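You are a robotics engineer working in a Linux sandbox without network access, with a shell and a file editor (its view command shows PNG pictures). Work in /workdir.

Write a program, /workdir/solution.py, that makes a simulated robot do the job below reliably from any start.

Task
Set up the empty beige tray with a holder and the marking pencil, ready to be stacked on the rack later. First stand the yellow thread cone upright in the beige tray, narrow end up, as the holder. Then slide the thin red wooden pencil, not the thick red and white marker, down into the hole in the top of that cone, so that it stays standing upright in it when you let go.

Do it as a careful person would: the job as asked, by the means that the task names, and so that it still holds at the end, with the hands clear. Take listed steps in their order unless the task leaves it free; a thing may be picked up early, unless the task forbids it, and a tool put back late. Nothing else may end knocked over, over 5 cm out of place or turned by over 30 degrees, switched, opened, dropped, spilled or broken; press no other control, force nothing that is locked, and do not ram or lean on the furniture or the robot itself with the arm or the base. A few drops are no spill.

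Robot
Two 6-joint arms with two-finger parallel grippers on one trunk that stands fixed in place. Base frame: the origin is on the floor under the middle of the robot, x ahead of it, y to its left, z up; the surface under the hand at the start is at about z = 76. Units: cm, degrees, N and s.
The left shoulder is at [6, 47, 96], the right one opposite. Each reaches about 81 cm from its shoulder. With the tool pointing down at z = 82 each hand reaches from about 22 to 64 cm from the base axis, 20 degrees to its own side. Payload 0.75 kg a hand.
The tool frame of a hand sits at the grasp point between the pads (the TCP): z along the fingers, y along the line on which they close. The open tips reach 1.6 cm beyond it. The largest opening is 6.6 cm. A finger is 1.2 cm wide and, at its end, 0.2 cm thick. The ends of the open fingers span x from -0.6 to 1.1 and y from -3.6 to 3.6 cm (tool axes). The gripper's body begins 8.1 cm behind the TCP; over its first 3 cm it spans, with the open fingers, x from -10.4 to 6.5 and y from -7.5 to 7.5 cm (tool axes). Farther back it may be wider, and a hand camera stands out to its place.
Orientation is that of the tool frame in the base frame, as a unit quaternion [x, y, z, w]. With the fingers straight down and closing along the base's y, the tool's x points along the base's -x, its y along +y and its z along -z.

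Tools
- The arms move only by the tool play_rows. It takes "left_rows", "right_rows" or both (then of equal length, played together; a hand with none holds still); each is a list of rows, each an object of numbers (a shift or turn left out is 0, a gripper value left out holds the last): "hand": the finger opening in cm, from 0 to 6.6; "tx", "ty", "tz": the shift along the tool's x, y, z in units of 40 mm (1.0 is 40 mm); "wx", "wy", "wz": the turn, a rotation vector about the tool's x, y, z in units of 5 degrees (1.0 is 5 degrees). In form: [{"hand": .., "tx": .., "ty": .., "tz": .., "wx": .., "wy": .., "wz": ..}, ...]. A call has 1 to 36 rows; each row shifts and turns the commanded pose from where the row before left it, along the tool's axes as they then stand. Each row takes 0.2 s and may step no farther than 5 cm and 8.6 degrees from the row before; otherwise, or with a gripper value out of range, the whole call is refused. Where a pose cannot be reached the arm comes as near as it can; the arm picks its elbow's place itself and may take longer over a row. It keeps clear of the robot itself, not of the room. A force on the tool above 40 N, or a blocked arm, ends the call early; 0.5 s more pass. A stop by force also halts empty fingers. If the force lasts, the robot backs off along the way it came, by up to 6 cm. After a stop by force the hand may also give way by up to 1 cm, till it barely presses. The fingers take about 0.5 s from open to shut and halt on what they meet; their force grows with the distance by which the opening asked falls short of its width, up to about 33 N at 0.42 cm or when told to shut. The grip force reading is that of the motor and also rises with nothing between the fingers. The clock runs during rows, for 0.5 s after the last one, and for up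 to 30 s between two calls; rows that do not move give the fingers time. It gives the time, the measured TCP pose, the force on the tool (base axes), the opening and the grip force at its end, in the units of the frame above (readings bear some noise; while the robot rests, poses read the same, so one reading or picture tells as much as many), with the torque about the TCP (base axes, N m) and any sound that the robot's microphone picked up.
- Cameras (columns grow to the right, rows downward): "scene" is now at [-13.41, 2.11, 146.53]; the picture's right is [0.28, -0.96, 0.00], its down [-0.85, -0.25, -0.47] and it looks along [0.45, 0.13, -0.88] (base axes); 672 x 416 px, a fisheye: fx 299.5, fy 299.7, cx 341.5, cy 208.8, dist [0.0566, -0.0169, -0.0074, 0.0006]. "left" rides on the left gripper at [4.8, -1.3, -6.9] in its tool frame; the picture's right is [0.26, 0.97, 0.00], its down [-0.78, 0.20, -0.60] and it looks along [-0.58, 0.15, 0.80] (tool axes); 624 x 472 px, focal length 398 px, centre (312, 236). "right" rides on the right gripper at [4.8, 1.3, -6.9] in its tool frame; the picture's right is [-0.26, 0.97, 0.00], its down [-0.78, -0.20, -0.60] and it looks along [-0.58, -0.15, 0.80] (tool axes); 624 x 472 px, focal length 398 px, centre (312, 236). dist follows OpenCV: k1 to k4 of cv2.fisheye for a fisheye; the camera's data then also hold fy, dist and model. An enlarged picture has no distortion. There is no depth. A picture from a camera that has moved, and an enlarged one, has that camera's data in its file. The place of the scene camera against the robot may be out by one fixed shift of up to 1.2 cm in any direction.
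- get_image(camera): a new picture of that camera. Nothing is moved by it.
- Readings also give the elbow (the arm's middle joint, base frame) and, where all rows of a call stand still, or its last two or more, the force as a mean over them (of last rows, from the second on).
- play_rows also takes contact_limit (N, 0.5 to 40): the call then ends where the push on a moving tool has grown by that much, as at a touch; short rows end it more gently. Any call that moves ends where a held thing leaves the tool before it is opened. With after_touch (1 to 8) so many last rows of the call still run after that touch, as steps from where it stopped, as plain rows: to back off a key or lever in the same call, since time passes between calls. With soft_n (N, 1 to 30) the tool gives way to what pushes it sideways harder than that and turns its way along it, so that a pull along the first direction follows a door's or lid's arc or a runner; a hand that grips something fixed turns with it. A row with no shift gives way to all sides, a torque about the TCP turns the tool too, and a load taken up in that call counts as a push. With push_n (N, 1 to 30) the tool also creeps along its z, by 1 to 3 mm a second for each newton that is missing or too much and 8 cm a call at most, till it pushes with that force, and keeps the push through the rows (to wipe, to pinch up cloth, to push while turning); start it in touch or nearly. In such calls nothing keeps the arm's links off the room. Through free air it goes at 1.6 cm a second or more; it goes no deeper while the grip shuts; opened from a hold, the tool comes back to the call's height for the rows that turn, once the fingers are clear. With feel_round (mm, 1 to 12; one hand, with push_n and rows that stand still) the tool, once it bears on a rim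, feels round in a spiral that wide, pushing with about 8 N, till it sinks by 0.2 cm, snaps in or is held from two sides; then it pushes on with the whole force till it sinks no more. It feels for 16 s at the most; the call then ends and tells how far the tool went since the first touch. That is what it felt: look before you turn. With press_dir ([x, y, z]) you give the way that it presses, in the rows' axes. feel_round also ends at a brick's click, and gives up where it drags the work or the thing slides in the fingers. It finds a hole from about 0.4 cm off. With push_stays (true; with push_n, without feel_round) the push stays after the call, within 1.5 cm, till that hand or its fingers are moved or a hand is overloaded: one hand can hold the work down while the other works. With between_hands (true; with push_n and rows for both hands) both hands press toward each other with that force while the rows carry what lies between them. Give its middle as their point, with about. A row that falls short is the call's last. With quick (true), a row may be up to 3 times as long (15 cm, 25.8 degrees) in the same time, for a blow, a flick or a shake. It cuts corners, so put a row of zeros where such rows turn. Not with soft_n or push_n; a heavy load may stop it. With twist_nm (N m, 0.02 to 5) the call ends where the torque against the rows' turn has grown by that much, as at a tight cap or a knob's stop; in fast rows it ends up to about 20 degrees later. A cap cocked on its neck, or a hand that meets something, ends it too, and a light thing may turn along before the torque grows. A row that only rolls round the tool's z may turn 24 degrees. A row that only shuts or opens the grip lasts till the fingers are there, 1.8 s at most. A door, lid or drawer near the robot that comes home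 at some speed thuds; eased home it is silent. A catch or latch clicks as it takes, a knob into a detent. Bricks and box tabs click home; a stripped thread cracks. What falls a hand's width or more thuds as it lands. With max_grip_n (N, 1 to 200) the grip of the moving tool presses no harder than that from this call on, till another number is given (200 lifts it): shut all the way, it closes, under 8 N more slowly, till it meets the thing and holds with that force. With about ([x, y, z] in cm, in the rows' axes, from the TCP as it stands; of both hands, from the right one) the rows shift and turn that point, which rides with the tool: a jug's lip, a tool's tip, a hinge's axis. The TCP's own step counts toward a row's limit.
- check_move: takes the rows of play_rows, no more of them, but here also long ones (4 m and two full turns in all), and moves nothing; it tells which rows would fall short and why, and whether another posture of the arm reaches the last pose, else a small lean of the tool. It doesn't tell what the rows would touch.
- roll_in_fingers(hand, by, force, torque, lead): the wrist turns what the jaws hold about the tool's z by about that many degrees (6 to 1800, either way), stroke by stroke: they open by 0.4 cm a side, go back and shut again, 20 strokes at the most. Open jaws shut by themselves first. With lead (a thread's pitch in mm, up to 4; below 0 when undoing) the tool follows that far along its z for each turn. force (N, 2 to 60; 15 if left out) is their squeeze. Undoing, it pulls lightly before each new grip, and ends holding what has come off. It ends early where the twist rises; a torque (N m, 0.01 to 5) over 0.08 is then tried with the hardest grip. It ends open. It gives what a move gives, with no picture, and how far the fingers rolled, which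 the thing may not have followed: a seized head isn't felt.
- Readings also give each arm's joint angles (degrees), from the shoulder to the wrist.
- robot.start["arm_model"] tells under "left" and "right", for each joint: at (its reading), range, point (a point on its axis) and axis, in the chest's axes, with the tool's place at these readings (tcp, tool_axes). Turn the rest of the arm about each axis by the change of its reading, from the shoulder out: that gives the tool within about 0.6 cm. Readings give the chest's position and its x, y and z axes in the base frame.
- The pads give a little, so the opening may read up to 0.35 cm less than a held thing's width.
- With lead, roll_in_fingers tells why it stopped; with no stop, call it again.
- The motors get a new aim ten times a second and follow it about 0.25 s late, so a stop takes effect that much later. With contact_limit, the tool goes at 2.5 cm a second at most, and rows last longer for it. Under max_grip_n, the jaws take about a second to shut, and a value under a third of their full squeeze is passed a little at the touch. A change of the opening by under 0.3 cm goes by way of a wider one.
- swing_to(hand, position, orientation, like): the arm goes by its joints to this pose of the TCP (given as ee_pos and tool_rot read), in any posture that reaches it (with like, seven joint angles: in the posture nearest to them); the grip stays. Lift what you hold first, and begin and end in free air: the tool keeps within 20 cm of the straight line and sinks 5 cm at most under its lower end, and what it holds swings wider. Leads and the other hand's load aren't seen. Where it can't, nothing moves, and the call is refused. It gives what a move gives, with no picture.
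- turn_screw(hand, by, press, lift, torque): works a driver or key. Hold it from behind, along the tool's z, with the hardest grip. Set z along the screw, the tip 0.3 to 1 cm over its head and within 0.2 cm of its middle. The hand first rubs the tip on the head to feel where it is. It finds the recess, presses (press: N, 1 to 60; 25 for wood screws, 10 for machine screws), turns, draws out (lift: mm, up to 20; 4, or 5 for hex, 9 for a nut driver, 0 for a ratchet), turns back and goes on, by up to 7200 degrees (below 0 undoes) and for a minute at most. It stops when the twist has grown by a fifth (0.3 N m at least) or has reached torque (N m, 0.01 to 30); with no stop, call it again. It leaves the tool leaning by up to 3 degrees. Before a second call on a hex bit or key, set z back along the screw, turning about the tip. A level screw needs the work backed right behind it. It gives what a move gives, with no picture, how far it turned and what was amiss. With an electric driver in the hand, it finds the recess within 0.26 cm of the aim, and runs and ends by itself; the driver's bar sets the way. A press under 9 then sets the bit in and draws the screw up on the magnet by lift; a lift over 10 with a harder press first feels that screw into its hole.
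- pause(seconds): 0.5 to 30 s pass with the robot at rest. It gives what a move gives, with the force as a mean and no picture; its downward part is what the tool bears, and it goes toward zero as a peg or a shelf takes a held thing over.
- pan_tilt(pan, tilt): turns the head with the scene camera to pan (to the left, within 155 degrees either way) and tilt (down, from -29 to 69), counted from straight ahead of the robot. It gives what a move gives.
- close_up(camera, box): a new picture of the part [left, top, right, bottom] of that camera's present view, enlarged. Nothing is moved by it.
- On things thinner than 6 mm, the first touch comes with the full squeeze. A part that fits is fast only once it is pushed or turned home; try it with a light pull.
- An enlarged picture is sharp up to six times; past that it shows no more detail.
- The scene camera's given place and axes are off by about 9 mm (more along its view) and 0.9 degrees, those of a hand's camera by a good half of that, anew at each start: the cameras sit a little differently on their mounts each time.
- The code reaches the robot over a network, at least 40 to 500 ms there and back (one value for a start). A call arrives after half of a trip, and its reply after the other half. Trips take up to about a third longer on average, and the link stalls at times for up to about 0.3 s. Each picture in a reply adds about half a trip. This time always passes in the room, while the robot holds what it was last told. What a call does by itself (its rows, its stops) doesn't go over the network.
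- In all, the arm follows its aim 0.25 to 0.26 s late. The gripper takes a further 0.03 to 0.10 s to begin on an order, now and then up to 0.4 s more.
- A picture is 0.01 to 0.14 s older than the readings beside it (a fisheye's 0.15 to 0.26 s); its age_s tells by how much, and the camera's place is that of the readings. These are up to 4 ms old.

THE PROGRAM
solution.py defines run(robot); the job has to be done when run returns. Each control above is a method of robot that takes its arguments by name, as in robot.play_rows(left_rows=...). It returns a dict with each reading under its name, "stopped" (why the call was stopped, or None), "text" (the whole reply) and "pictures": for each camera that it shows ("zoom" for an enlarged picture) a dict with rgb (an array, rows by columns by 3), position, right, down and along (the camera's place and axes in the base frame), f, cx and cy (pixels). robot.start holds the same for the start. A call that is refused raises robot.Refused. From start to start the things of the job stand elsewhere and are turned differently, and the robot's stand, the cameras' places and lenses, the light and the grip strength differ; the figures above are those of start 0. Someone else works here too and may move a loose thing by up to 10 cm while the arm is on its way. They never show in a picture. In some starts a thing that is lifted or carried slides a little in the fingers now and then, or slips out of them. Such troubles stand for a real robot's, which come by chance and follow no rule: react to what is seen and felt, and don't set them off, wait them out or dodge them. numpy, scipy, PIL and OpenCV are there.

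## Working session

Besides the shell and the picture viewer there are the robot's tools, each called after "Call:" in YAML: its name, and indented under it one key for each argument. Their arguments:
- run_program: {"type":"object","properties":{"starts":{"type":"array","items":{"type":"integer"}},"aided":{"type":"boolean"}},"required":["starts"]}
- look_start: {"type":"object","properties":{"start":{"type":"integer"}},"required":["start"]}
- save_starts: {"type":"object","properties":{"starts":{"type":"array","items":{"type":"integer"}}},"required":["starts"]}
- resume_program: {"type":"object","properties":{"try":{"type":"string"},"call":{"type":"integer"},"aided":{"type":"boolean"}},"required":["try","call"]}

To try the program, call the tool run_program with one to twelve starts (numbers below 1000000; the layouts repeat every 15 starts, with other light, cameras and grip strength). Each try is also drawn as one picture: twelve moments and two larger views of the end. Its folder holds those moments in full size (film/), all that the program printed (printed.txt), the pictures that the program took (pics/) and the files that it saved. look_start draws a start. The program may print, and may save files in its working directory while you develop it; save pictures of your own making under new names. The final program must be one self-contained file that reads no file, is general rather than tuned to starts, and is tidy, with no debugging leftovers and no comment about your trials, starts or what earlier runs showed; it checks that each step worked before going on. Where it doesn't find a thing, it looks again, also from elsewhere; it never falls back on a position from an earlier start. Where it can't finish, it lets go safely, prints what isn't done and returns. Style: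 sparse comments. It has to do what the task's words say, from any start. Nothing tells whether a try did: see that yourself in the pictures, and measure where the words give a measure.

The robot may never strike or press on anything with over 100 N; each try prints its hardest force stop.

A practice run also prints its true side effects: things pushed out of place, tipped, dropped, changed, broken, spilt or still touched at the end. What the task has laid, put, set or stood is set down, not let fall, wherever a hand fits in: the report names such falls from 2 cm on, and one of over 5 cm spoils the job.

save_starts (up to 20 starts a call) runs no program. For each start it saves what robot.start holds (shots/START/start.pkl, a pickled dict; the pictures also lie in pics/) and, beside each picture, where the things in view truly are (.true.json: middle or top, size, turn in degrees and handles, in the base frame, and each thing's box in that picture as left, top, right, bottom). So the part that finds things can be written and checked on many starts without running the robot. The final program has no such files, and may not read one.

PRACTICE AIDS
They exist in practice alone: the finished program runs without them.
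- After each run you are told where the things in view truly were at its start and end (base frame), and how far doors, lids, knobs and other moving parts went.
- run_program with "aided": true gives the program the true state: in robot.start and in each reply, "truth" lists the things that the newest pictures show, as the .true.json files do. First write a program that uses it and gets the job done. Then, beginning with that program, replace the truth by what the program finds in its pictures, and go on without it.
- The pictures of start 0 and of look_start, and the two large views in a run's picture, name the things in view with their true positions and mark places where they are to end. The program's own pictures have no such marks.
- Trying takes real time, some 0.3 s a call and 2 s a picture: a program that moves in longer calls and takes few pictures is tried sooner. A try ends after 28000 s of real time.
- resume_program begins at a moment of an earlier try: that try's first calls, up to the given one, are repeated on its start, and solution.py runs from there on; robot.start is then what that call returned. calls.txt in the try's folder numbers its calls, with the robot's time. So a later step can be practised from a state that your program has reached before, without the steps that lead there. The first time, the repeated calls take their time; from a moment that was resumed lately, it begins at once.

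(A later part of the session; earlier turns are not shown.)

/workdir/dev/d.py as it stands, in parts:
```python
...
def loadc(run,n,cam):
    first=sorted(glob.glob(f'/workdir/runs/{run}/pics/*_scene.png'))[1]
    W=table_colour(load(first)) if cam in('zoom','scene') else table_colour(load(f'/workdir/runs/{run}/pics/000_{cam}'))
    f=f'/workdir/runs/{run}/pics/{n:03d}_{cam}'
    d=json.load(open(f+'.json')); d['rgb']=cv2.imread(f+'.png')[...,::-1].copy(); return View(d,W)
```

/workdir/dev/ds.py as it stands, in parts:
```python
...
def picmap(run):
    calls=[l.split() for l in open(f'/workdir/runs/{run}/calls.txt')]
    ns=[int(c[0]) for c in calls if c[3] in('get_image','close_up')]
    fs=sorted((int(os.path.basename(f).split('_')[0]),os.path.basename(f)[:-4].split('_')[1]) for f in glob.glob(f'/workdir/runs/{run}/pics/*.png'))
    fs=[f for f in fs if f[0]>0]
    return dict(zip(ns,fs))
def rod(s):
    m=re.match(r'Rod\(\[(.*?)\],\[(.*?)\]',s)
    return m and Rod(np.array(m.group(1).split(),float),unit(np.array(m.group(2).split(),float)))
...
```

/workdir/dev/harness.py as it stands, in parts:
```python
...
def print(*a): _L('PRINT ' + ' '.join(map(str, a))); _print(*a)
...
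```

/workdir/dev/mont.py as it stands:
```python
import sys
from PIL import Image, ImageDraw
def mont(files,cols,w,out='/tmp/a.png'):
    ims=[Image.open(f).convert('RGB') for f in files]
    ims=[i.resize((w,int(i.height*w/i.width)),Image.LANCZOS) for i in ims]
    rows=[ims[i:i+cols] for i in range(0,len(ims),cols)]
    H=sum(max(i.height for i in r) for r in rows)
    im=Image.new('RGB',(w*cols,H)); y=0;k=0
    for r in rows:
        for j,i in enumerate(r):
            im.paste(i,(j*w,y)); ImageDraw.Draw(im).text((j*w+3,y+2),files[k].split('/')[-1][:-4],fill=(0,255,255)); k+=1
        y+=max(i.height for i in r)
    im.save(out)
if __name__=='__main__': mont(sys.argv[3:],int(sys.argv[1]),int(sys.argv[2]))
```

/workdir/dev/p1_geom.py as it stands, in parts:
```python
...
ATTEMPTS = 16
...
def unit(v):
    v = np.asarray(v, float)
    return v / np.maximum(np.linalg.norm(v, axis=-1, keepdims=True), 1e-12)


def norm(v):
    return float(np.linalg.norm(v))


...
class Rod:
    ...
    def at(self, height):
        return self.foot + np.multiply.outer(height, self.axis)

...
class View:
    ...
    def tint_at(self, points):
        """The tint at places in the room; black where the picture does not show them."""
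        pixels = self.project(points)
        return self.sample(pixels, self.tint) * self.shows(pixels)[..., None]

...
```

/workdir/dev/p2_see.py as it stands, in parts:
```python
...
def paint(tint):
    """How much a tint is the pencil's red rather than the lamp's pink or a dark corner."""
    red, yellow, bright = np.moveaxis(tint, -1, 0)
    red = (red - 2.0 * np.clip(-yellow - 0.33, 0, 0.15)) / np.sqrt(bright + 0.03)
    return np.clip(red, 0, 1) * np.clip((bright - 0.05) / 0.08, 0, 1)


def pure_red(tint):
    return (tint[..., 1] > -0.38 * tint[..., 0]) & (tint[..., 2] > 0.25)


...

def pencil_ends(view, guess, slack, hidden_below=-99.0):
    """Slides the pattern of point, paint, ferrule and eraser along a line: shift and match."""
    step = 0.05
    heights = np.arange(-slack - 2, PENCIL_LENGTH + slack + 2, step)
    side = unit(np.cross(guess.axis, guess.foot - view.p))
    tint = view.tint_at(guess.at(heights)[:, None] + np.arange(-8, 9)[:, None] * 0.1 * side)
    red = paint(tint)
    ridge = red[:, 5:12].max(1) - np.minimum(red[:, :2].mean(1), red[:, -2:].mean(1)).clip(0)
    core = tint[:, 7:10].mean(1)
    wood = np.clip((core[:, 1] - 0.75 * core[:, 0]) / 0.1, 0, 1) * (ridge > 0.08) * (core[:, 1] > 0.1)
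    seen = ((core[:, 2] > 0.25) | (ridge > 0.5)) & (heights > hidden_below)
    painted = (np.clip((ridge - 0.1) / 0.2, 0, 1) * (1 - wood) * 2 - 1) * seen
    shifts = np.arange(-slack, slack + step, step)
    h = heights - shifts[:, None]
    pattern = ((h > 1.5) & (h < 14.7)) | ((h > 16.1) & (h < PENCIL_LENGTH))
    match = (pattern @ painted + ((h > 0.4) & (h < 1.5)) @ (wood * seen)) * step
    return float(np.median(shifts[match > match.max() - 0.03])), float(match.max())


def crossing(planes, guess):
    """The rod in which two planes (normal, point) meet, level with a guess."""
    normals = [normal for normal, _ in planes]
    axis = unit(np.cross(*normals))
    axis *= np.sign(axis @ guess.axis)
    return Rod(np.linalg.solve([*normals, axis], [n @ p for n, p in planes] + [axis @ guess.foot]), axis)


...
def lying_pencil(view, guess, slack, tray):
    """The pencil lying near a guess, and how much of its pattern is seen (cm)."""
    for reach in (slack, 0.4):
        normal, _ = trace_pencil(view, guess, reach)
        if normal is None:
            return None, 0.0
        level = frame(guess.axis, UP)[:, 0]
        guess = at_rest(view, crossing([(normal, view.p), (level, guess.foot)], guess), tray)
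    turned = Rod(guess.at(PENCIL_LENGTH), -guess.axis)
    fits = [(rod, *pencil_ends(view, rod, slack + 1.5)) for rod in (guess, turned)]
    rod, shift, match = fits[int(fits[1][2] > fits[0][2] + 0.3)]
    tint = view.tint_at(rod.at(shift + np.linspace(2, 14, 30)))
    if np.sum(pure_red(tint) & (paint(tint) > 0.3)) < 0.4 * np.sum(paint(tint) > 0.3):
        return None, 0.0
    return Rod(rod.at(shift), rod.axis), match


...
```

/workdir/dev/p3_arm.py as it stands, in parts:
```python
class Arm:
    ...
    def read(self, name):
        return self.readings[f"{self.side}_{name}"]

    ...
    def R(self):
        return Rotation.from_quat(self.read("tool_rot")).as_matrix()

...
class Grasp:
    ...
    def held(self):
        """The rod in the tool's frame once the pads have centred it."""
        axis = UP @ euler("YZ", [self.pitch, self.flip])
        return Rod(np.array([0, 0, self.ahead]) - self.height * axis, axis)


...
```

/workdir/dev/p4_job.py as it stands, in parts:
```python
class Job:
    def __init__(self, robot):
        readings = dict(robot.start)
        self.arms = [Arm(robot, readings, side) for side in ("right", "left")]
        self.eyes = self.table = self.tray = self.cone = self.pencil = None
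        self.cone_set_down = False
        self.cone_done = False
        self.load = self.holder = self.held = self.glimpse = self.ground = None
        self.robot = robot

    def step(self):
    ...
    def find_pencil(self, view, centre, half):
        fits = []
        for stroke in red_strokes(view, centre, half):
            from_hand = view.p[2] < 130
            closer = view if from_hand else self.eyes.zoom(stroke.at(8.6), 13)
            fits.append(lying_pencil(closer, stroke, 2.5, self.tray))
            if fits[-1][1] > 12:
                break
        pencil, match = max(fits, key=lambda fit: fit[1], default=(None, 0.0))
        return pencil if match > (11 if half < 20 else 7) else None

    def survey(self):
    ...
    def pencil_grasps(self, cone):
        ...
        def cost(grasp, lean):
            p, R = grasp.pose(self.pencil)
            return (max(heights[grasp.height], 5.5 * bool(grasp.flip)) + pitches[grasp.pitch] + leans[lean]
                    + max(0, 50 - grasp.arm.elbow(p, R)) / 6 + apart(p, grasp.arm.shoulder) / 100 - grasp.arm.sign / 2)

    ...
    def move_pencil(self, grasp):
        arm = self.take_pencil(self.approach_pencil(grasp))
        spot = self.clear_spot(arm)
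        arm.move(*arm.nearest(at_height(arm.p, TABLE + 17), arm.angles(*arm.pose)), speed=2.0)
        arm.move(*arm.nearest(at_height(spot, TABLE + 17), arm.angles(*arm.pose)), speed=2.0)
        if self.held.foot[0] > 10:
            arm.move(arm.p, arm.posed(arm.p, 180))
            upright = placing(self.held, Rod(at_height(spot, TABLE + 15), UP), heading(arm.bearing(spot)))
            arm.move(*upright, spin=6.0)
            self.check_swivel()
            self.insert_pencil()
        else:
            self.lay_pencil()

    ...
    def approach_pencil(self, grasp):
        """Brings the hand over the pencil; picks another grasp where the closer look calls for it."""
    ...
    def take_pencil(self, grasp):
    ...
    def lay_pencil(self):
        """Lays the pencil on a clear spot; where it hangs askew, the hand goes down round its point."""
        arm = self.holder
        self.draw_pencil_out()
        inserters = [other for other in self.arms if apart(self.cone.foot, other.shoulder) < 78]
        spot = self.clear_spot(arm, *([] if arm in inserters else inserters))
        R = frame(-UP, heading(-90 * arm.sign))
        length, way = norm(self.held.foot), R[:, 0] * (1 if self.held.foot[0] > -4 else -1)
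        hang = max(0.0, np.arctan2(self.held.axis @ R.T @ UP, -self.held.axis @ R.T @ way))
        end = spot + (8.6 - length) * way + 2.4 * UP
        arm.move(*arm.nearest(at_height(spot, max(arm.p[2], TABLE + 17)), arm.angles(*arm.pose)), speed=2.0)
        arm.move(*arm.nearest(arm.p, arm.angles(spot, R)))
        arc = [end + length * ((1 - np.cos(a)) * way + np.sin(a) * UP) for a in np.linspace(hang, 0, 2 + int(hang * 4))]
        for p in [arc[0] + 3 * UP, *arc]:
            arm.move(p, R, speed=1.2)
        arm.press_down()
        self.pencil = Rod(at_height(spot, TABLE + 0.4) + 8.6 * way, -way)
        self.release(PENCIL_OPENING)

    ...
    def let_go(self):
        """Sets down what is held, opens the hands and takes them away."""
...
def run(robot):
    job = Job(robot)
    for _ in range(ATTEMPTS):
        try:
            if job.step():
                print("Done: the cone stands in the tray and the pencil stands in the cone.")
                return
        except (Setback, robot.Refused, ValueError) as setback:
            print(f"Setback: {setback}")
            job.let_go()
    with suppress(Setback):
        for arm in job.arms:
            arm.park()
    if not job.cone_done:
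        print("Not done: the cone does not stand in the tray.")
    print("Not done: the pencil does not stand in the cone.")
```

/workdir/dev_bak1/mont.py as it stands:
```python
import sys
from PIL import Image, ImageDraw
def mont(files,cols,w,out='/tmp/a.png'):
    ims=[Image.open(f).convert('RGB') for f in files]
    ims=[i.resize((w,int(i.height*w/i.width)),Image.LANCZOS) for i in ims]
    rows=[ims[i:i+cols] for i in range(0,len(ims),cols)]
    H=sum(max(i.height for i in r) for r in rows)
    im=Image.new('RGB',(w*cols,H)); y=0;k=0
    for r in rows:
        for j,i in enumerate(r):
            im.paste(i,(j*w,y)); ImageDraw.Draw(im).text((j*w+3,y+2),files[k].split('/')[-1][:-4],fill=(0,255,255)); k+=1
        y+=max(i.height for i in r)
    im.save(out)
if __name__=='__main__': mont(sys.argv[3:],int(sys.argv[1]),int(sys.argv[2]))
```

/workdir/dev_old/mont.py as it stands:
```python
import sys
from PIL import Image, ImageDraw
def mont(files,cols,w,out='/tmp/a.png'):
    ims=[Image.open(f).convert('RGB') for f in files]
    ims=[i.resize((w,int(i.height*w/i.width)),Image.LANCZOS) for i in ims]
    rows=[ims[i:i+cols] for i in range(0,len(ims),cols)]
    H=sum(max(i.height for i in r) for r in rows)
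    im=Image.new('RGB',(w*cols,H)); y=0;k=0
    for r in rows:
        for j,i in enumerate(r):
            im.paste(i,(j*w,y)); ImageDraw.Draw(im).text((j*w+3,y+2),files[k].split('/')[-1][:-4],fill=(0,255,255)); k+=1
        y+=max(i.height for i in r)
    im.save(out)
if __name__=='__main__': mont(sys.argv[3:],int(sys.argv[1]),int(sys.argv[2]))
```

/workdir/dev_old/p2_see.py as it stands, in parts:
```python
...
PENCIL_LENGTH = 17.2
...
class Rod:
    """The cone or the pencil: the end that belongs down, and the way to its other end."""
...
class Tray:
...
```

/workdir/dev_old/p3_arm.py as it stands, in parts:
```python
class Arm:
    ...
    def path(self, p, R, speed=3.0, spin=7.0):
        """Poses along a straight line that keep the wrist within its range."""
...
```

```bash
cd /workdir && cat dev/ds.py | head -60; cat > /tmp/t.py <<'E'
exec(open('/workdir/dev/ds.py').read())
run='024_start8'
pm=picmap(run)
print([ (k,v) for k,v in pm.items() if 128<k<142])
E
./py /tmp/t.py
```

```text
exec(open('/workdir/dev/d.py').read())
import re
def picmap(run):
    calls=[l.split() for l in open(f'/workdir/runs/{run}/calls.txt')]
    ns=[int(c[0]) for c in calls if c[3] in('get_image','close_up')]
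    fs=sorted((int(os.path.basename(f).split('_')[0]),os.path.basename(f)[:-4].split('_')[1]) for f in glob.glob(f'/workdir/runs/{run}/pics/*.png'))
    fs=[f for f in fs if f[0]>0]
    return dict(zip(ns,fs))
def rod(s):
    m=re.match(r'Rod\(\[(.*?)\],\[(.*?)\]',s)
    return m and Rod(np.array(m.group(1).split(),float),unit(np.array(m.group(2).split(),float)))
def cone_cases(pat):
    out=[]
    for r in sorted(glob.glob(f'/workdir/runs/{pat}')):
        run=os.path.basename(r)
        if not os.path.exists(r+'/log.txt'): continue
        pm=picmap(run); L=open(r+'/log.txt').read().splitlines(); T=None; last=None
        for i,l in enumerate(L):
            m=re.search(r'T thread cone (.*)',l)
            if m: T=eval(m.group(1))
            m=re.match(r'\s*(\d+)\s+[\d.]+\s+(track_cone|find_cone) -> (.*)',l)
            if m:
                n=int(m.group(1))
                if m.group(2)=='track_cone' and i+1<len(L) and 'track_cone' in L[i+1] and int(L[i+1].split()[0])==n: n-=1
                if n in pm: out.append(dict(run=run,pic=pm[n],kind=m.group(2),old=rod(m.group(3)),T=T,last=last,call=n))
                last=rod(m.group(3)) or last
    return out
[(129, (155, 'zoom')), (130, (156, 'zoom')), (131, (157, 'zoom')), (132, (158, 'zoom')), (133, (159, 'zoom')), (138, (165, 'right')), (141, (168, 'scene'))]
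```

```bash
cd /workdir && ./py dev/mont.py 2 620 runs/024_start8/pics/159_zoom.png runs/024_start8/pics/165_right.png
```

```text
(no output)
```

View /tmp/a.png

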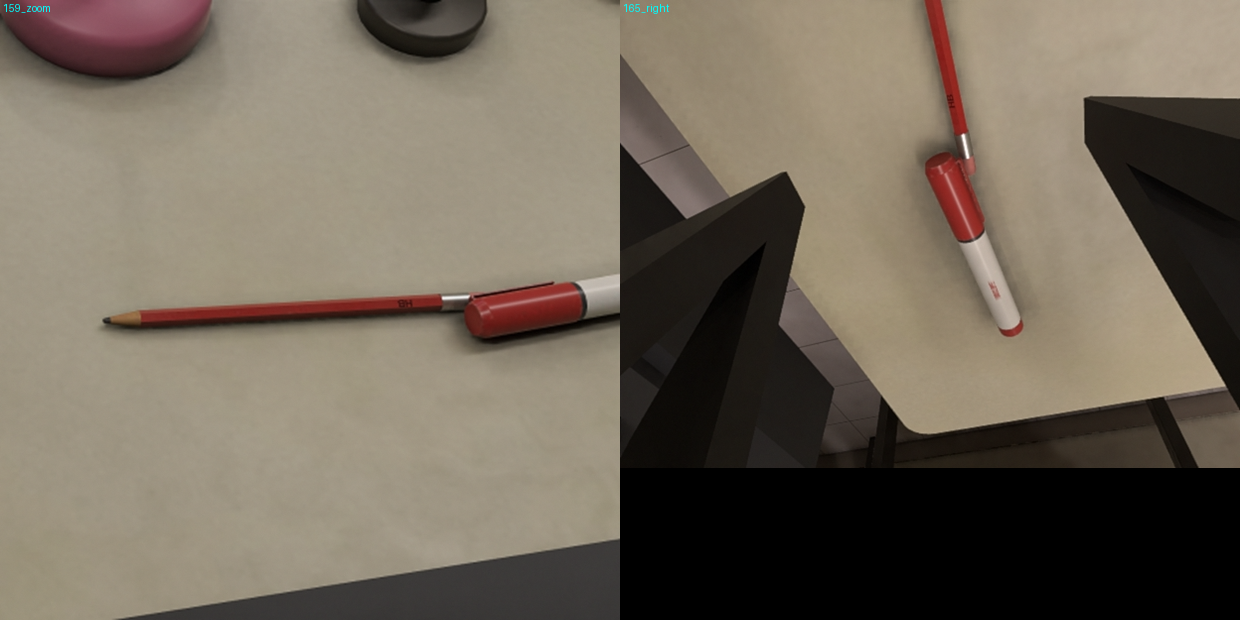

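```bash
cd /workdir && python3 - <<'E'
def sub(p, old, new):
    s=open(p).read(); assert s.count(old)==1, (p, old, s.count(old)); open(p,'w').write(s.replace(old,new))
sub('dev/p2_see.py', """    ridge = red[:, 5:12].max(1) - np.minimum(red[:, :2].mean(1), red[:, -2:].mean(1)).clip(0)
""", """    flanks = np.array([red[:, :2].mean(1), red[:, -2:].mean(1)])
    ridge = red[:, 5:12].max(1) - flanks.min(0)
""")
sub('dev/p2_see.py', """    seen = ((core[:, 2] > 0.25) | (ridge > 0.5)) & (heights > hidden_below)
""", """    seen = ((core[:, 2] > 0.25) | (ridge > 0.5)) & (heights > hidden_below) & (flanks.max(0) < 0.6)
""")
sub('dev/p4_job.py', """        length, way = norm(self.held.foot), R[:, 0] * (1 if self.held.foot[0] > -4 else -1)
""", """        length, way = norm(self.held.foot), R[:, 0] * (1 if unit(self.held.foot)[0] > -0.3 else -1)
""")
E
cat dev/d.py | head -40
cat > /tmp/t.py <<'E'
exec(open('/workdir/dev/ds.py').read())
run='024_start8'
v=loadc(run,165,'right')
tray=Tray(np.array([33.7,7.1,76]),83)
g=Rod(np.array([34.82,-28.97,76.4]),unit([-0.11,-0.99,0]))
print(lying_pencil(v,g,5.0,tray))
v=loadc(run,159,'zoom')
print(lying_pencil(v,g,2.5,tray))
E
./py /tmp/t.py
```

```text
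import sys,json,pickle,glob,os,time
for _p in ['p1_geom','p2_see','p3_arm']:
    if os.path.exists(f'/workdir/dev/{_p}.py'): exec(compile(open(f'/workdir/dev/{_p}.py').read(),_p,'exec'))
np.set_printoptions(precision=2,suppress=True,linewidth=200)
def load(f):
    f=f[:-4] if f.endswith('.png') else f
    d=json.load(open(f+'.json')); d['rgb']=cv2.imread(f+'.png')[...,::-1].copy(); return View(d)
def show(rgb,f='/tmp/a.png'): cv2.imwrite(f,np.clip(rgb,0,255).astype(np.uint8)[...,::-1])
def tile(ims,cols,w=None):
    ims=[np.clip(i,0,255).astype(np.uint8) for i in ims]
    if w: ims=[cv2.resize(i,(w,int(i.shape[0]*w/i.shape[1])),interpolation=cv2.INTER_AREA) for i in ims]
    H=max(i.shape[0] for i in ims);W=max(i.shape[1] for i in ims)
    out=np.zeros((H*((len(ims)+cols-1)//cols),W*cols,3),np.uint8)
    for k,i in enumerate(ims): out[k//cols*H:k//cols*H+i.shape[0],k%cols*W:k%cols*W+i.shape[1]]=i
    return out
def dots(im,uv,col=(0,255,255),r=1):
    for u in np.reshape(uv,(-1,2)):
        if abs(u).max()<5000: cv2.circle(im,(int(round(u[0])),int(round(u[1]))),r,col,-1)
CN,PN,TN='thread cone','pencil','button tray'
def data(run): return pickle.load(open(f'/workdir/runs/{run}/data.pkl','rb'))
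R6=[f'006_start{s}' for s in (1,2,3,4,5,7,8,10,12,14)]
def white(v):
    g=np.stack(np.meshgrid(np.arange(36,56,1.),np.arange(-50,45,1.),[76.]),-1).reshape(-1,3)
    uv=v.project(g); c=v.sample(uv[v.shows(uv)]); s=c.sum(1)
    return np.median(c[s>0.7*np.percentile(s,75)],0)
def views(r):
    D=data(r); W={c:table_colour(load(f'/workdir/runs/{r}/pics/000_{c}')) for c in('left','right')}
    W['scene']=table_colour(View(D[0]['pic']))
    for e in D: e['v']=View(e['pic'],W[e['cam']]); e['run']=r
    return D
def rgb8(v): return np.ascontiguousarray(np.clip(v.rgb*[185,172,140],0,255).astype(np.uint8))
def tcone(e):
    t=e['T'][CN]; return Rod(np.array(t['centre'])-5.8*UP,UP)
def tpen(e):
    t=e['T'][PN]; d=heading(t['yaw']); return Rod(np.array(t['centre'])+8.6*d,-d)
def loadc(run,n,cam):
    first=sorted(glob.glob(f'/workdir/runs/{run}/pics/*_scene.png'))[1]
    W=table_colour(load(first)) if cam in('zoom','scene') else table_colour(load(f'/workdir/runs/{run}/pics/000_{cam}'))
    f=f'/workdir/runs/{run}/pics/{n:03d}_{cam}'
    d=json.load(open(f+'.json')); d['rgb']=cv2.imread(f+'.png')[...,::-1].copy(); return View(d,W)
(Rod(foot=array([ 34.34, -51.49,  76.4 ]), axis=array([ 0.02,  1.  , -0.  ])), 8.057976722717285)
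(Rod(foot=array([ 35.88, -29.41,  76.4 ]), axis=array([-0.11, -0.99,  0.  ])), 14.176645278930664)
```

```bash
cd /workdir && cat > /tmp/t.py <<'E'
exec(open('/workdir/dev/ds.py').read())
run='024_start8'
view=loadc(run,165,'right')
guess=Rod(np.array([34.34,-51.49,76.4]),unit([0.02,1,0]))
heights=np.arange(-2,18,0.5)
side = unit(np.cross(guess.axis, guess.foot - view.p))
tint = view.tint_at(guess.at(heights)[:, None] + np.arange(-8, 9)[:, None] * 0.1 * side)
red=paint(tint)
for h,r,t in zip(heights,red,tint): print(h, (r*10).astype(int), t[8])
E
./py /tmp/t.py
```

```text
-2.0 [0 0 0 0 0 0 0 0 0 0 0 0 0 0 0 0 0] [-0.02 -0.08  1.29]
-1.5 [0 0 0 0 0 0 0 0 0 0 0 0 0 0 0 0 0] [-0.02 -0.08  1.29]
-1.0 [0 0 0 0 0 0 0 0 0 0 0 0 0 0 0 0 0] [-0.02 -0.08  1.28]
-0.5 [0 0 0 0 0 0 0 0 0 0 0 0 0 0 0 0 0] [-0.01 -0.08  1.27]
0.0 [0 0 0 0 0 0 0 0 0 0 0 0 0 0 0 0 0] [-0.01 -0.08  1.27]
0.5 [0 0 0 0 0 0 0 0 0 0 0 0 0 0 0 0 0] [-0.01 -0.07  1.25]
1.0 [0 0 0 0 0 0 0 0 0 0 0 0 0 0 0 0 0] [-0.01 -0.08  1.25]
1.5 [0 0 0 0 0 0 0 0 0 0 1 3 5 4 3 3 6] [-0.02 -0.08  1.17]
2.0 [ 0  0  0  0  0  0  1  5  9 10 10 10 10  8  5  3  5] [0.82 0.03 0.73]
2.5 [ 0  0  0  0  0  1  4  8 10 10 10 10 10 10  8  4  3] [0.95 0.05 0.74]
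3.0 [ 0  0  0  0  0  1  5  8 10 10 10 10 10 10  9  7  4] [0.89 0.03 0.7 ]
3.5 [ 0  0  0  0  0  0  2  5  8 10 10 10 10 10 10  9  6] [ 0.72 -0.    0.75]
4.0 [ 0  0  0  0  0  0  0  2  7  9 10 10 10 10 10 10  8] [0.63 0.02 0.76]
4.5 [ 0  0  0  0  0  0  0  1  4  8 10 10 10 10 10 10 10] [0.4  0.01 0.72]
5.0 [ 0  0  0  0  0  0  0  0  1  5  7 10 10 10 10 10 10] [ 0.16 -0.01  0.7 ]
5.5 [ 0  0  0  0  0  0  0  0  0  3  6  6 10 10 10 10 10] [0.06 0.01 0.67]
6.0 [ 0  0  0  0  0  3  4  4  4  5  6  7  8 10 10 10 10] [ 0.44 -0.05  0.91]
6.5 [ 0  0  0  0  1  3  4  4  4  4  6  8  8 10 10 10 10] [ 0.42 -0.05  0.93]
7.0 [0 0 0 0 0 0 0 0 0 0 3 4 3 2 4 8 8] [-0.05 -0.12  1.61]
7.5 [0 0 0 0 0 0 0 0 0 0 2 2 1 0 0 0 0] [-0.05 -0.12  1.6 ]
8.0 [0 0 0 0 0 0 0 0 0 0 1 1 0 0 0 0 0] [-0.03 -0.12  1.6 ]
8.5 [ 0  0  0  0  0  5 10 10 10 10 10  9  3  0  0  0  0] [1.17 0.   0.86]
9.0 [ 0  0  0  0  0  5 10 10 10 10 10 10  3  0  0  0  0] [1.18 0.04 0.85]
9.5 [ 0  0  0  0  0  5 10 10 10 10 10 10  3  0  0  0  0] [1.18 0.04 0.86]
10.0 [ 0  0  0  0  0  4 10 10 10 10 10 10  2  0  0  0  0] [1.12 0.04 0.84]
10.5 [ 0  0  0  0  0  4 10 10 10 10 10 10  3  0  0  0  0] [1.15 0.06 0.86]
11.0 [ 0  0  0  0  0  4 10 10 10 10 10 10  3  0  0  0  0] [1.13 0.04 0.87]
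11.5 [ 0  0  0  0  0  4 10 10 10 10 10 10  3  0  0  0  0] [1.16 0.04 0.87]
12.0 [ 0  0  0  0  0  4 10 10 10 10 10 10  3  0  0  0  0] [1.13 0.03 0.89]
12.5 [ 0  0  0  0  0  4 10 10 10 10 10 10  3  0  0  0  0] [1.09 0.04 0.87]
13.0 [ 0  0  0  0  0  3 10 10 10 10 10 10  4  0  0  0  0] [1.08 0.02 0.88]
13.5 [ 0  0  0  0  0  3 10 10 10 10 10 10  3  0  0  0  0] [ 1.07 -0.01  0.88]
14.0 [ 0  0  0  0  0  3 10 10 10 10 10 10  3  0  0  0  0] [1.01 0.   0.88]
14.5 [0 0 0 0 0 0 0 0 0 0 0 0 0 0 0 0 0] [0. 0. 0.]
15.0 [0 0 0 0 0 0 0 0 0 0 0 0 0 0 0 0 0] [0. 0. 0.]
15.5 [0 0 0 0 0 0 0 0 0 0 0 0 0 0 0 0 0] [0. 0. 0.]
16.0 [0 0 0 0 0 0 0 0 0 0 0 0 0 0 0 0 0] [0. 0. 0.]
16.5 [0 0 0 0 0 0 0 0 0 0 0 0 0 0 0 0 0] [0. 0. 0.]
17.0 [0 0 0 0 0 0 0 0 0 0 0 0 0 0 0 0 0] [0. 0. 0.]
17.5 [0 0 0 0 0 0 0 0 0 0 0 0 0 0 0 0 0] [0. 0. 0.]
```

```bash
cd /workdir && python3 - <<'E'
def sub(p, old, new):
    s=open(p).read(); assert s.count(old)==1, (p, old, s.count(old)); open(p,'w').write(s.replace(old,new))
sub('dev/p2_see.py', """    match = (pattern @ painted + ((h > 0.4) & (h < 1.5)) @ (wood * seen)) * step
""", """    match = (pattern @ painted + ((h > 0.4) & (h < 1.5)) @ (wood * seen)) * step
    match -= 0.5 * np.maximum(np.abs(shifts) - 2.5, 0)
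""")
E
cat > /tmp/t.py <<'E'
exec(open('/workdir/dev/ds.py').read())
run='024_start8'
v=loadc(run,165,'right')
tray=Tray(np.array([33.7,7.1,76]),83)
g=Rod(np.array([34.82,-28.97,76.4]),unit([-0.11,-0.99,0]))
print(lying_pencil(v,g,5.0,tray))
E
./py /tmp/t.py; grep -n "left the tool" runs/0{1,2}*/log.txt | grep "> " | grep -v "^runs/024" | cut -c1-70 | awk -F: '{print $1, $3}' | head -40
```

```text
(Rod(foot=array([ 34.65, -32.27,  76.4 ]), axis=array([-0.02, -1.  ,  0.  ])), 7.178326606750488)
runs/010_start5/log.txt  54  73.0     > r n7   p[29.02, -5.82, 87.7
runs/011_start8/log.txt  83 123.0     > r n6   p[33.82, -34.62, 93
runs/012_start5/log.txt 154 116.3     > r n5   p[23.53, -29.12, 80
runs/012_start5/log.txt 155 117.2     > r n3   p[23.53, -29.12, 80
runs/012_start5/log.txt 257 183.2     > r n3   p[23.18, -27.83, 80
runs/017_start103/log.txt  29  32.9     > r n7   p[35.54, -17.62, 8
runs/017_start103/log.txt 176 221.0     > r n3   p[39.42, -48.68, 
runs/017_start103/log.txt 207 260.8     > r n9   p[38.69, -48.55, 
runs/017_start109/log.txt 334 428.8     > r n9   p[44.75, -15.53, 
runs/017_start109/log.txt 488 624.9     > r n3   p[44.5, -15.44, 8
runs/019_start119/log.txt 119 174.8     > r n1   p[42.15, -15.11, 
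runs/019_start119/log.txt 155 227.6     > r n9   p[39.29, -5.31, 9
runs/023_start123/log.txt  69  93.4     > l n7   p[44.81, 4.34, 88.
runs/023_start123/log.txt  70  94.2     > l n3   p[44.82, 4.29, 88.
```

```bash
cd /workdir && python3 - <<'E'
def sub(p, old, new):
    s=open(p).read(); assert s.count(old)==1, (p, old, s.count(old)); open(p,'w').write(s.replace(old,new))
sub('dev/p2_see.py', """    pattern = ((h > 1.5) & (h < 14.7)) | ((h > 16.1) & (h < PENCIL_LENGTH))
""", """    pattern = ((h > 1.5) & (h < PENCIL_LENGTH)) - 2.0 * ((h > 14.7) & (h < 16.1))
""")
E
cat > /tmp/t.py <<'E'
exec(open('/workdir/dev/ds.py').read())
new_ends=pencil_ends
src=open('/workdir/dev_bak1/p2_see.py').read()
G=dict(globals()); exec(src[src.index('def pencil_ends'):src.index('def crossing')],G); old_ends=G['pencil_ends']
rng=np.random.default_rng(0)
res=[]
for r in sorted(glob.glob('/workdir/runs/02[34]_*')+glob.glob('/workdir/runs/017_*')):
    run=os.path.basename(r); pm=picmap(run); seen=set()
    for l in open(r+'/log.txt'):
        m=re.match(r'\s*(\d+)\s+[\d.]+\s+lying_pencil -> \((Rod.*\)),([\d.]+)\)',l)
        if not m or int(m.group(1)) not in pm or len(seen)>12: continue
        n=int(m.group(1)); seen.add(n); g=rod(m.group(2)); v=loadc(run,*pm[n])
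        if pm[n][1]=='zoom':
            pencil_ends=old_ends
            g,_=lying_pencil(v,g,5,Tray(np.array([0,0,76.]),0))
            if g is None: continue
        g=Rod(g.at(rng.uniform(-1.5,1.5)),g.axis)
        t=Rod(g.at(17.2),-g.axis)
        a=old_ends(v,g,4.0); b=new_ends(v,g,4.0); fa=old_ends(v,t,4.0); fb=new_ends(v,t,4.0)
        res.append((pm[n][1]=='zoom',a[0]-b[0],a[1],b[1],a[1]-fa[1],b[1]-fb[1]))
        if abs(a[0]-b[0])>0.3 or b[1]<fb[1]: print(run,n,pm[n],np.round([*a,*b,fa[1],fb[1]],2))
res=np.array(res)
for z in (1,0):
    q=res[res[:,0]==z][:,1:]; print(len(q)); print(np.percentile(q,[0,5,50,95,100],axis=0))
E
./py /tmp/t.py
```

```text
024_start0 117 (138, 'right') [-1.03  0.29 -1.03 -4.36 -0.81 -3.85]
024_start0 185 (214, 'right') [ 0.82  0.23  0.82 -4.42 -0.87 -4.13]
024_start0 251 (284, 'right') [ 1.12  0.3   1.12 -4.35 -0.8  -4.06]
024_start0 288 (324, 'right') [ 0.62  2.43  0.62 -0.67  1.33 -0.38]
024_start0 317 (354, 'right') [-0.28  0.34 -0.28 -4.31 -0.76 -4.02]
024_start0 385 (424, 'right') [-0.93  0.18 -0.93 -4.47 -0.92 -3.94]
024_start0 419 (459, 'right') [ 0.62  0.25  0.62 -4.35 -0.85 -4.06]
024_start1 104 (123, 'zoom') [ 0.32 13.82  0.92 14.35 12.33 13.07]
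024_start1 135 (158, 'zoom') [ 1.   12.93  1.8  13.68 12.31 13.05]
024_start4 103 (123, 'right') [-1.15 12.99 -1.33 12.77 11.95 13.2 ]
024_start8 138 (165, 'right') [ 1.27 12.25  1.27  8.15 11.15  8.45]
024_start8 152 (180, 'right') [ 1.17 12.25  1.17  8.11 11.15  8.4 ]
57
[[-0.8  12.93 13.29  0.62  0.33]
 [-0.13 14.29 13.65  1.41  0.61]
 [-0.02 14.68 15.67  2.2   2.86]
 [ 0.   15.11 15.9   2.78  3.15]
 [ 0.05 15.21 16.2   2.86  3.32]]
168
[[-0.07  0.18 -4.47 -1.1  -0.53]
 [-0.05  2.98  1.27  0.41 -0.28]
 [ 0.    5.8   6.85  0.86  1.83]
 [ 0.   10.14 10.91  1.1   2.37]
 [ 0.17 14.76 15.66  2.69  2.48]]
```

```bash
cd /workdir && ./py dev/mont.py 3 520 runs/024_start1/pics/123_zoom.png runs/024_start1/pics/158_zoom.png runs/024_start4/pics/123_right.png; ./lq 024_start1 92 150 | grep -v "T pencil" | head -40
```

```text
 92 123.1 INJECT now
 93 124.8 > r n4 2.5 p[37.72, -25.08, 106.51] F[-0.6, -1.1, 7.2] w2.52 q[35, -17, 0, 151, 0, -45, 0] ['heard: thud']
 94 126.3 PRINT Setback: the right arm was stopped: the held thing left the tool
 94 126.3 let_go()
100 139.2 find_cone -> Rod([30.21 3.08 76.24],[0. 0. 1.],tilt 0.0)
104 139.2 lying_pencil -> (Rod([37.24 -24.72 76.4],[-0.93 0.37 0.],tilt 90.0),13.82)
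106 144.0 plan_pencil -> Grasp(right,h14.2,side[0. 0. -1.],p90,f0,roll-102)
106 144.0 approach_pencil(Grasp(right,h14.2,side[0. 0. -1.],p90,f0,roll-102))
111 155.7 lying_pencil -> (Rod([35.31 -23.66 76.4],[-0.91 0.42 0.],tilt 90.0),10.20)
113 157.5 approach_pencil -> Grasp(right,h14.2,side[0. 0. -1.],p90,f0,roll-94)
113 157.5 take_pencil(Grasp(right,h14.2,side[0. 0. -1.],p90,f0,roll-94))
116 161.1 lying_pencil -> (Rod([35.82 -24.17 76.4],[-0.91 0.42 0.],tilt 90.0),4.90)
118 162.6 lying_pencil -> (Rod([35.79 -24.16 76.4],[-0.9 0.43 0.],tilt 90.0),5.55)
124 172.2 clear_spot -> [31.5 -18.5 76.]
125 174.7 > r n9 p[22.66, -18.82, 91.01] F[0.7, 1.7, 6.2] w0.01 q[60, 2, 0, 118, 0, 62, -95] stopped in row 9 (right hand): the held thing l
125 174.7 PRINT Setback: the right arm was stopped: stopped in row 9 (right hand): the held thing left the tool; the commanded pose is now t
125 174.7 let_go()
131 187.5 find_cone -> Rod([30.21 3.08 76.24],[0. 0. 1.],tilt 0.0)
135 187.5 lying_pencil -> (Rod([35.41 -25.05 76.4],[-0.92 0.4 0.],tilt 90.0),12.94)
137 192.7 plan_pencil -> Grasp(right,h14.2,side[0. 0. -1.],p90,f0,roll-97)
137 192.7 approach_pencil(Grasp(right,h14.2,side[0. 0. -1.],p90,f0,roll-97))
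142 204.1 lying_pencil -> (Rod([33.43 -23.93 76.4],[-0.89 0.45 0.],tilt 90.0),10.05)
```

View /tmp/a.png

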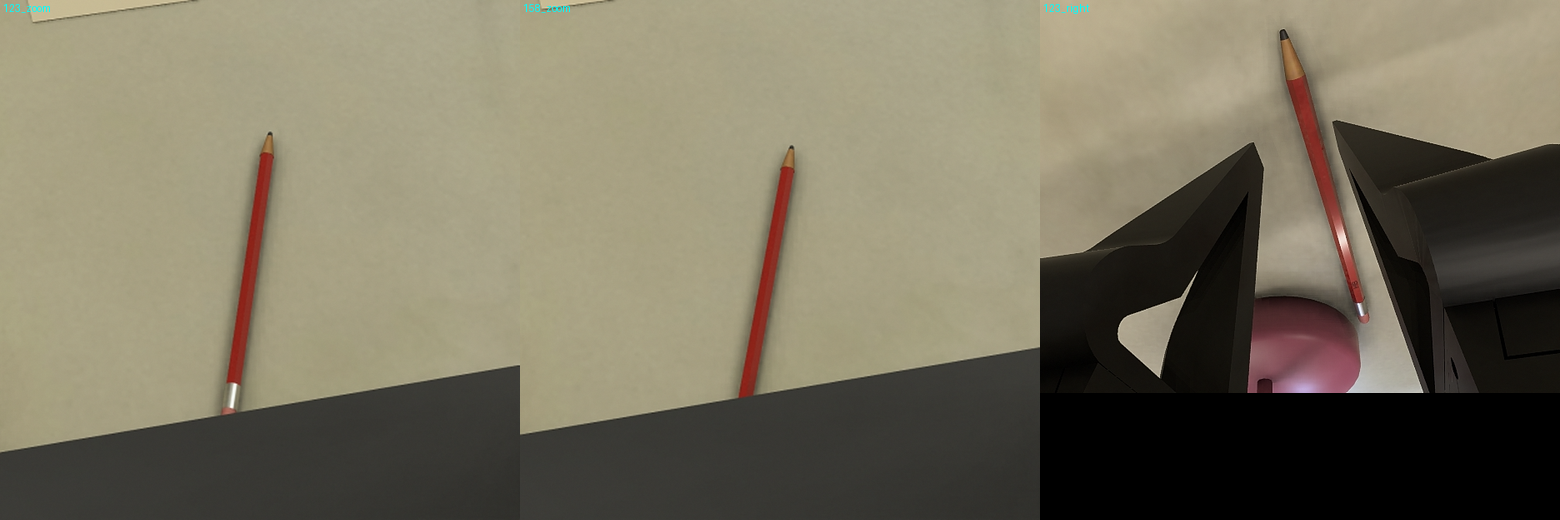

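```bash
cd /workdir && python3 - <<'E'
def sub(p, old, new):
    s=open(p).read(); assert s.count(old)==1, (p, old, s.count(old)); open(p,'w').write(s.replace(old,new))
sub('dev/p2_see.py', "seen = ((core[:, 2] > 0.25) | (ridge > 0.5))", "seen = ((core[:, 2] > 0.45) | (ridge > 0.5))")
sub('dev/p2_see.py', """    turned = Rod(guess.at(PENCIL_LENGTH), -guess.axis)
    fits = [(rod, *pencil_ends(view, rod, slack + 1.5)) for rod in (guess, turned)]
    rod, shift, match = fits[int(fits[1][2] > fits[0][2] + 0.3)]
    tint = view.tint_at(rod.at(shift + np.linspace(2, 14, 30)))
    if np.sum(pure_red(tint) & (paint(tint) > 0.3)) < 0.4 * np.sum(paint(tint) > 0.3):
        return None, 0.0
    return Rod(rod.at(shift), rod.axis), match
""", """    shift, match = pencil_ends(view, guess, slack + 1.5)
    tint = view.tint_at(guess.at(shift + np.linspace(2, 14, 30)))
    if np.sum(pure_red(tint) & (paint(tint) > 0.3)) < 0.4 * np.sum(paint(tint) > 0.3):
        return None, 0.0
    return Rod(guess.at(shift), guess.axis), match
""")
sub('dev/p4_job.py', """            fits.append(lying_pencil(closer, stroke, 2.5, self.tray))
            if fits[-1][1] > 12:
                break
        pencil, match = max(fits, key=lambda fit: fit[1], default=(None, 0.0))
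        return pencil if match > (11 if half < 20 else 7) else None
""", """            for guess in (stroke, Rod(stroke.at(PENCIL_LENGTH), -stroke.axis)):
                fits.append(lying_pencil(closer, guess, 2.5, self.tray))
            if max(match for _, match in fits) > 13:
                break
        pencil, match = max(fits, key=lambda fit: fit[1], default=(None, 0.0))
        return pencil if match > (11.5 if half < 20 else 7.5) else None
""")
E
./py /tmp/t.py
```

```text
017_start105 69 (81, 'right') [-1.45  5.75  1.07  6.08  4.7   5.8 ]
024_start0 65 (78, 'right') [0.72 5.25 3.2  5.37 4.41 5.43]
024_start0 69 (83, 'right') [0.8  5.63 3.27 5.7  4.75 5.8 ]
024_start0 117 (138, 'right') [-1.03  0.29 -1.03 -4.37 -0.81 -3.75]
024_start0 185 (214, 'right') [ 0.82  0.23  0.82 -4.42 -0.87 -4.13]
024_start0 251 (284, 'right') [ 1.12  0.3   1.12 -4.45 -0.8  -4.16]
024_start0 288 (324, 'right') [ 0.62  2.43  0.62 -0.62  1.33 -0.33]
024_start0 317 (354, 'right') [-0.28  0.34 -0.28 -4.34 -0.76 -4.06]
024_start0 385 (424, 'right') [-0.93  0.18 -0.93 -4.48 -0.92 -3.89]
024_start0 419 (459, 'right') [ 0.62  0.25  0.62 -4.4  -0.85 -4.11]
024_start1 104 (123, 'zoom') [ 0.32 13.82  0.95 14.9  12.33 13.07]
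024_start1 116 (137, 'right') [-0.28  4.9   2.37  4.95  3.87  4.95]
024_start1 118 (139, 'right') [-1.03  5.55  2.    5.6   4.5   5.6 ]
024_start1 135 (158, 'zoom') [ 1.   12.93  1.7  13.44 12.31 13.05]
024_start1 165 (190, 'right') [-1.    5.8   2.05  5.95  4.87  5.95]
024_start4 103 (123, 'right') [-1.15 12.99 -1.33 12.77 11.95 13.11]
024_start8 138 (165, 'right') [ 1.27 12.25  1.27  8.15 11.15  8.45]
024_start8 152 (180, 'right') [ 1.17 12.25  1.17  8.11 11.15  8.4 ]
57
[[-0.7  12.93 13.29  0.62  0.23]
 [-0.13 14.29 13.51  1.41  0.48]
 [-0.02 14.68 15.67  2.2   2.69]
 [ 0.   15.11 15.9   2.78  3.13]
 [ 0.05 15.21 16.2   2.86  3.38]]
168
[[-3.05  0.18 -4.48 -1.1  -0.62]
 [-0.05  2.98  1.12  0.41 -0.28]
 [ 0.    5.8   6.82  0.86  1.8 ]
 [ 0.   10.14 10.91  1.1   2.37]
 [ 0.17 14.76 15.66  2.69  2.56]]
```

```bash
cd /workdir && sed -i 's/seen = ((core\[:, 2\] > 0.45)/seen = ((core[:, 2] > 0.25)/' dev/p2_see.py && sed -i "s#glob.glob('/workdir/runs/017_\*')#glob.glob('/workdir/runs/01[679]_*')#; s/or b\[1\]<fb\[1\]/or (pm[n][1]=='zoom' and b[1]<fb[1]+0.5)/" /tmp/t.py && ./py /tmp/t.py
```

```text
024_start1 104 (123, 'zoom') [ 0.95 13.82  1.55 14.35 12.32 13.07]
024_start1 135 (158, 'zoom') [ 0.05 12.93  0.85 13.68 12.31 13.05]
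024_start8 133 (159, 'zoom') [-1.03 15.21 -1.08 13.3  13.79 12.95]
024_start8 146 (173, 'zoom') [-0.3  15.18  0.1  13.49 13.53 13.  ]
78
[[-0.8  12.93 13.3   0.63  0.35]
 [-0.1  14.3  14.25  1.41  1.18]
 [-0.02 14.71 15.68  2.25  2.86]
 [ 0.   15.09 15.95  2.79  3.25]
 [ 0.05 15.21 16.2   2.85  3.37]]
235
[[-0.05  0.18 -4.47 -1.1  -1.16]
 [-0.05  4.22  5.3   0.41  0.17]
 [ 0.    5.88  6.97  0.85  1.83]
 [ 0.   12.16 12.19  1.1   2.36]
 [ 0.17 15.07 15.67  2.69  2.48]]
```

```bash
cd /workdir && python3 - <<'E'
def sub(p, old, new):
    s=open(p).read(); assert s.count(old)==1, (p, old, s.count(old)); open(p,'w').write(s.replace(old,new))
sub('dev/p2_see.py', """    pattern = ((h > 1.5) & (h < PENCIL_LENGTH)) - 2.0 * ((h > 14.7) & (h < 16.1))
    match = (pattern @ painted + ((h > 0.4) & (h < 1.5)) @ (wood * seen)) * step
""", """    point, body, ferrule = (1.0 * ((h > a) & (h < b)) for a, b in ((0.4, 1.5), (1.5, PENCIL_LENGTH), (14.7, 16.1)))
    match = ((body - 2 * ferrule) @ painted + (point - ferrule) @ (wood * seen)) * step
""")
E
./py /tmp/t.py
```

```text
024_start1 104 (123, 'zoom') [ 0.95 13.82  1.55 14.35 12.32 12.27]
024_start1 135 (158, 'zoom') [ 0.05 12.93  0.85 13.68 12.31 12.22]
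024_start8 146 (173, 'zoom') [-0.3  15.18  0.1  13.49 13.53 12.05]
78
[[-0.8  12.93 13.3   0.63  1.32]
 [-0.1  14.3  14.25  1.41  1.81]
 [-0.02 14.71 15.68  2.25  3.71]
 [ 0.   15.09 15.95  2.79  3.95]
 [ 0.05 15.21 16.2   2.85  4.12]]
235
[[-0.05  0.18 -4.47 -1.1  -1.16]
 [-0.05  4.22  5.3   0.41  0.52]
 [ 0.    5.88  6.97  0.85  1.84]
 [ 0.   12.16 12.19  1.1   2.38]
 [ 0.17 15.07 15.67  2.69  3.58]]
```

```bash
cd /workdir && python3 - <<'E'
def sub(p, old, new):
    s=open(p).read(); assert s.count(old)==1, (p, old, s.count(old)); open(p,'w').write(s.replace(old,new))
J='dev/p4_job.py'
sub(J, """        self.load = self.holder = self.held = self.glimpse = self.ground = None
""", """        self.load = self.holder = self.held = self.glimpse = self.ground = None
        self.missed_holds = []
""")
sub(J, """            return (max(heights[grasp.height], 5.5 * bool(grasp.flip)) + pitches[grasp.pitch] + leans[lean]
""", """            misses = sum(abs(grasp.height - height) < 3 for height in self.missed_holds[1:])
            return (max(heights[grasp.height], 5.5 * bool(grasp.flip)) + pitches[grasp.pitch] + leans[lean] + 3 * misses
""")
sub(J, """        arm = self.take_pencil(self.approach_pencil(grasp))
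""", """        self.missed_holds.append(grasp.height)
        arm = self.take_pencil(self.approach_pencil(grasp))
        self.missed_holds.clear()
""")
sub(J, """    job = Job(robot)
    for _ in range(ATTEMPTS):
""", """    job, setbacks = Job(robot), []
    for _ in range(ATTEMPTS):
""")
sub(J, """            job.let_go()
    with suppress""", """            job.let_go()
            setbacks.append(str(setback))
            if setbacks[-5:].count(setbacks[-1]) == 5:
                break
    with suppress""")
E
sed -i "s/^TARGET, WINDOW, SEED = .*/TARGET, WINDOW, SEED = 'pencil', (22, 44), 1/" dev/inject.py; ./build inject.py
```

```text
1427 solution.py
```

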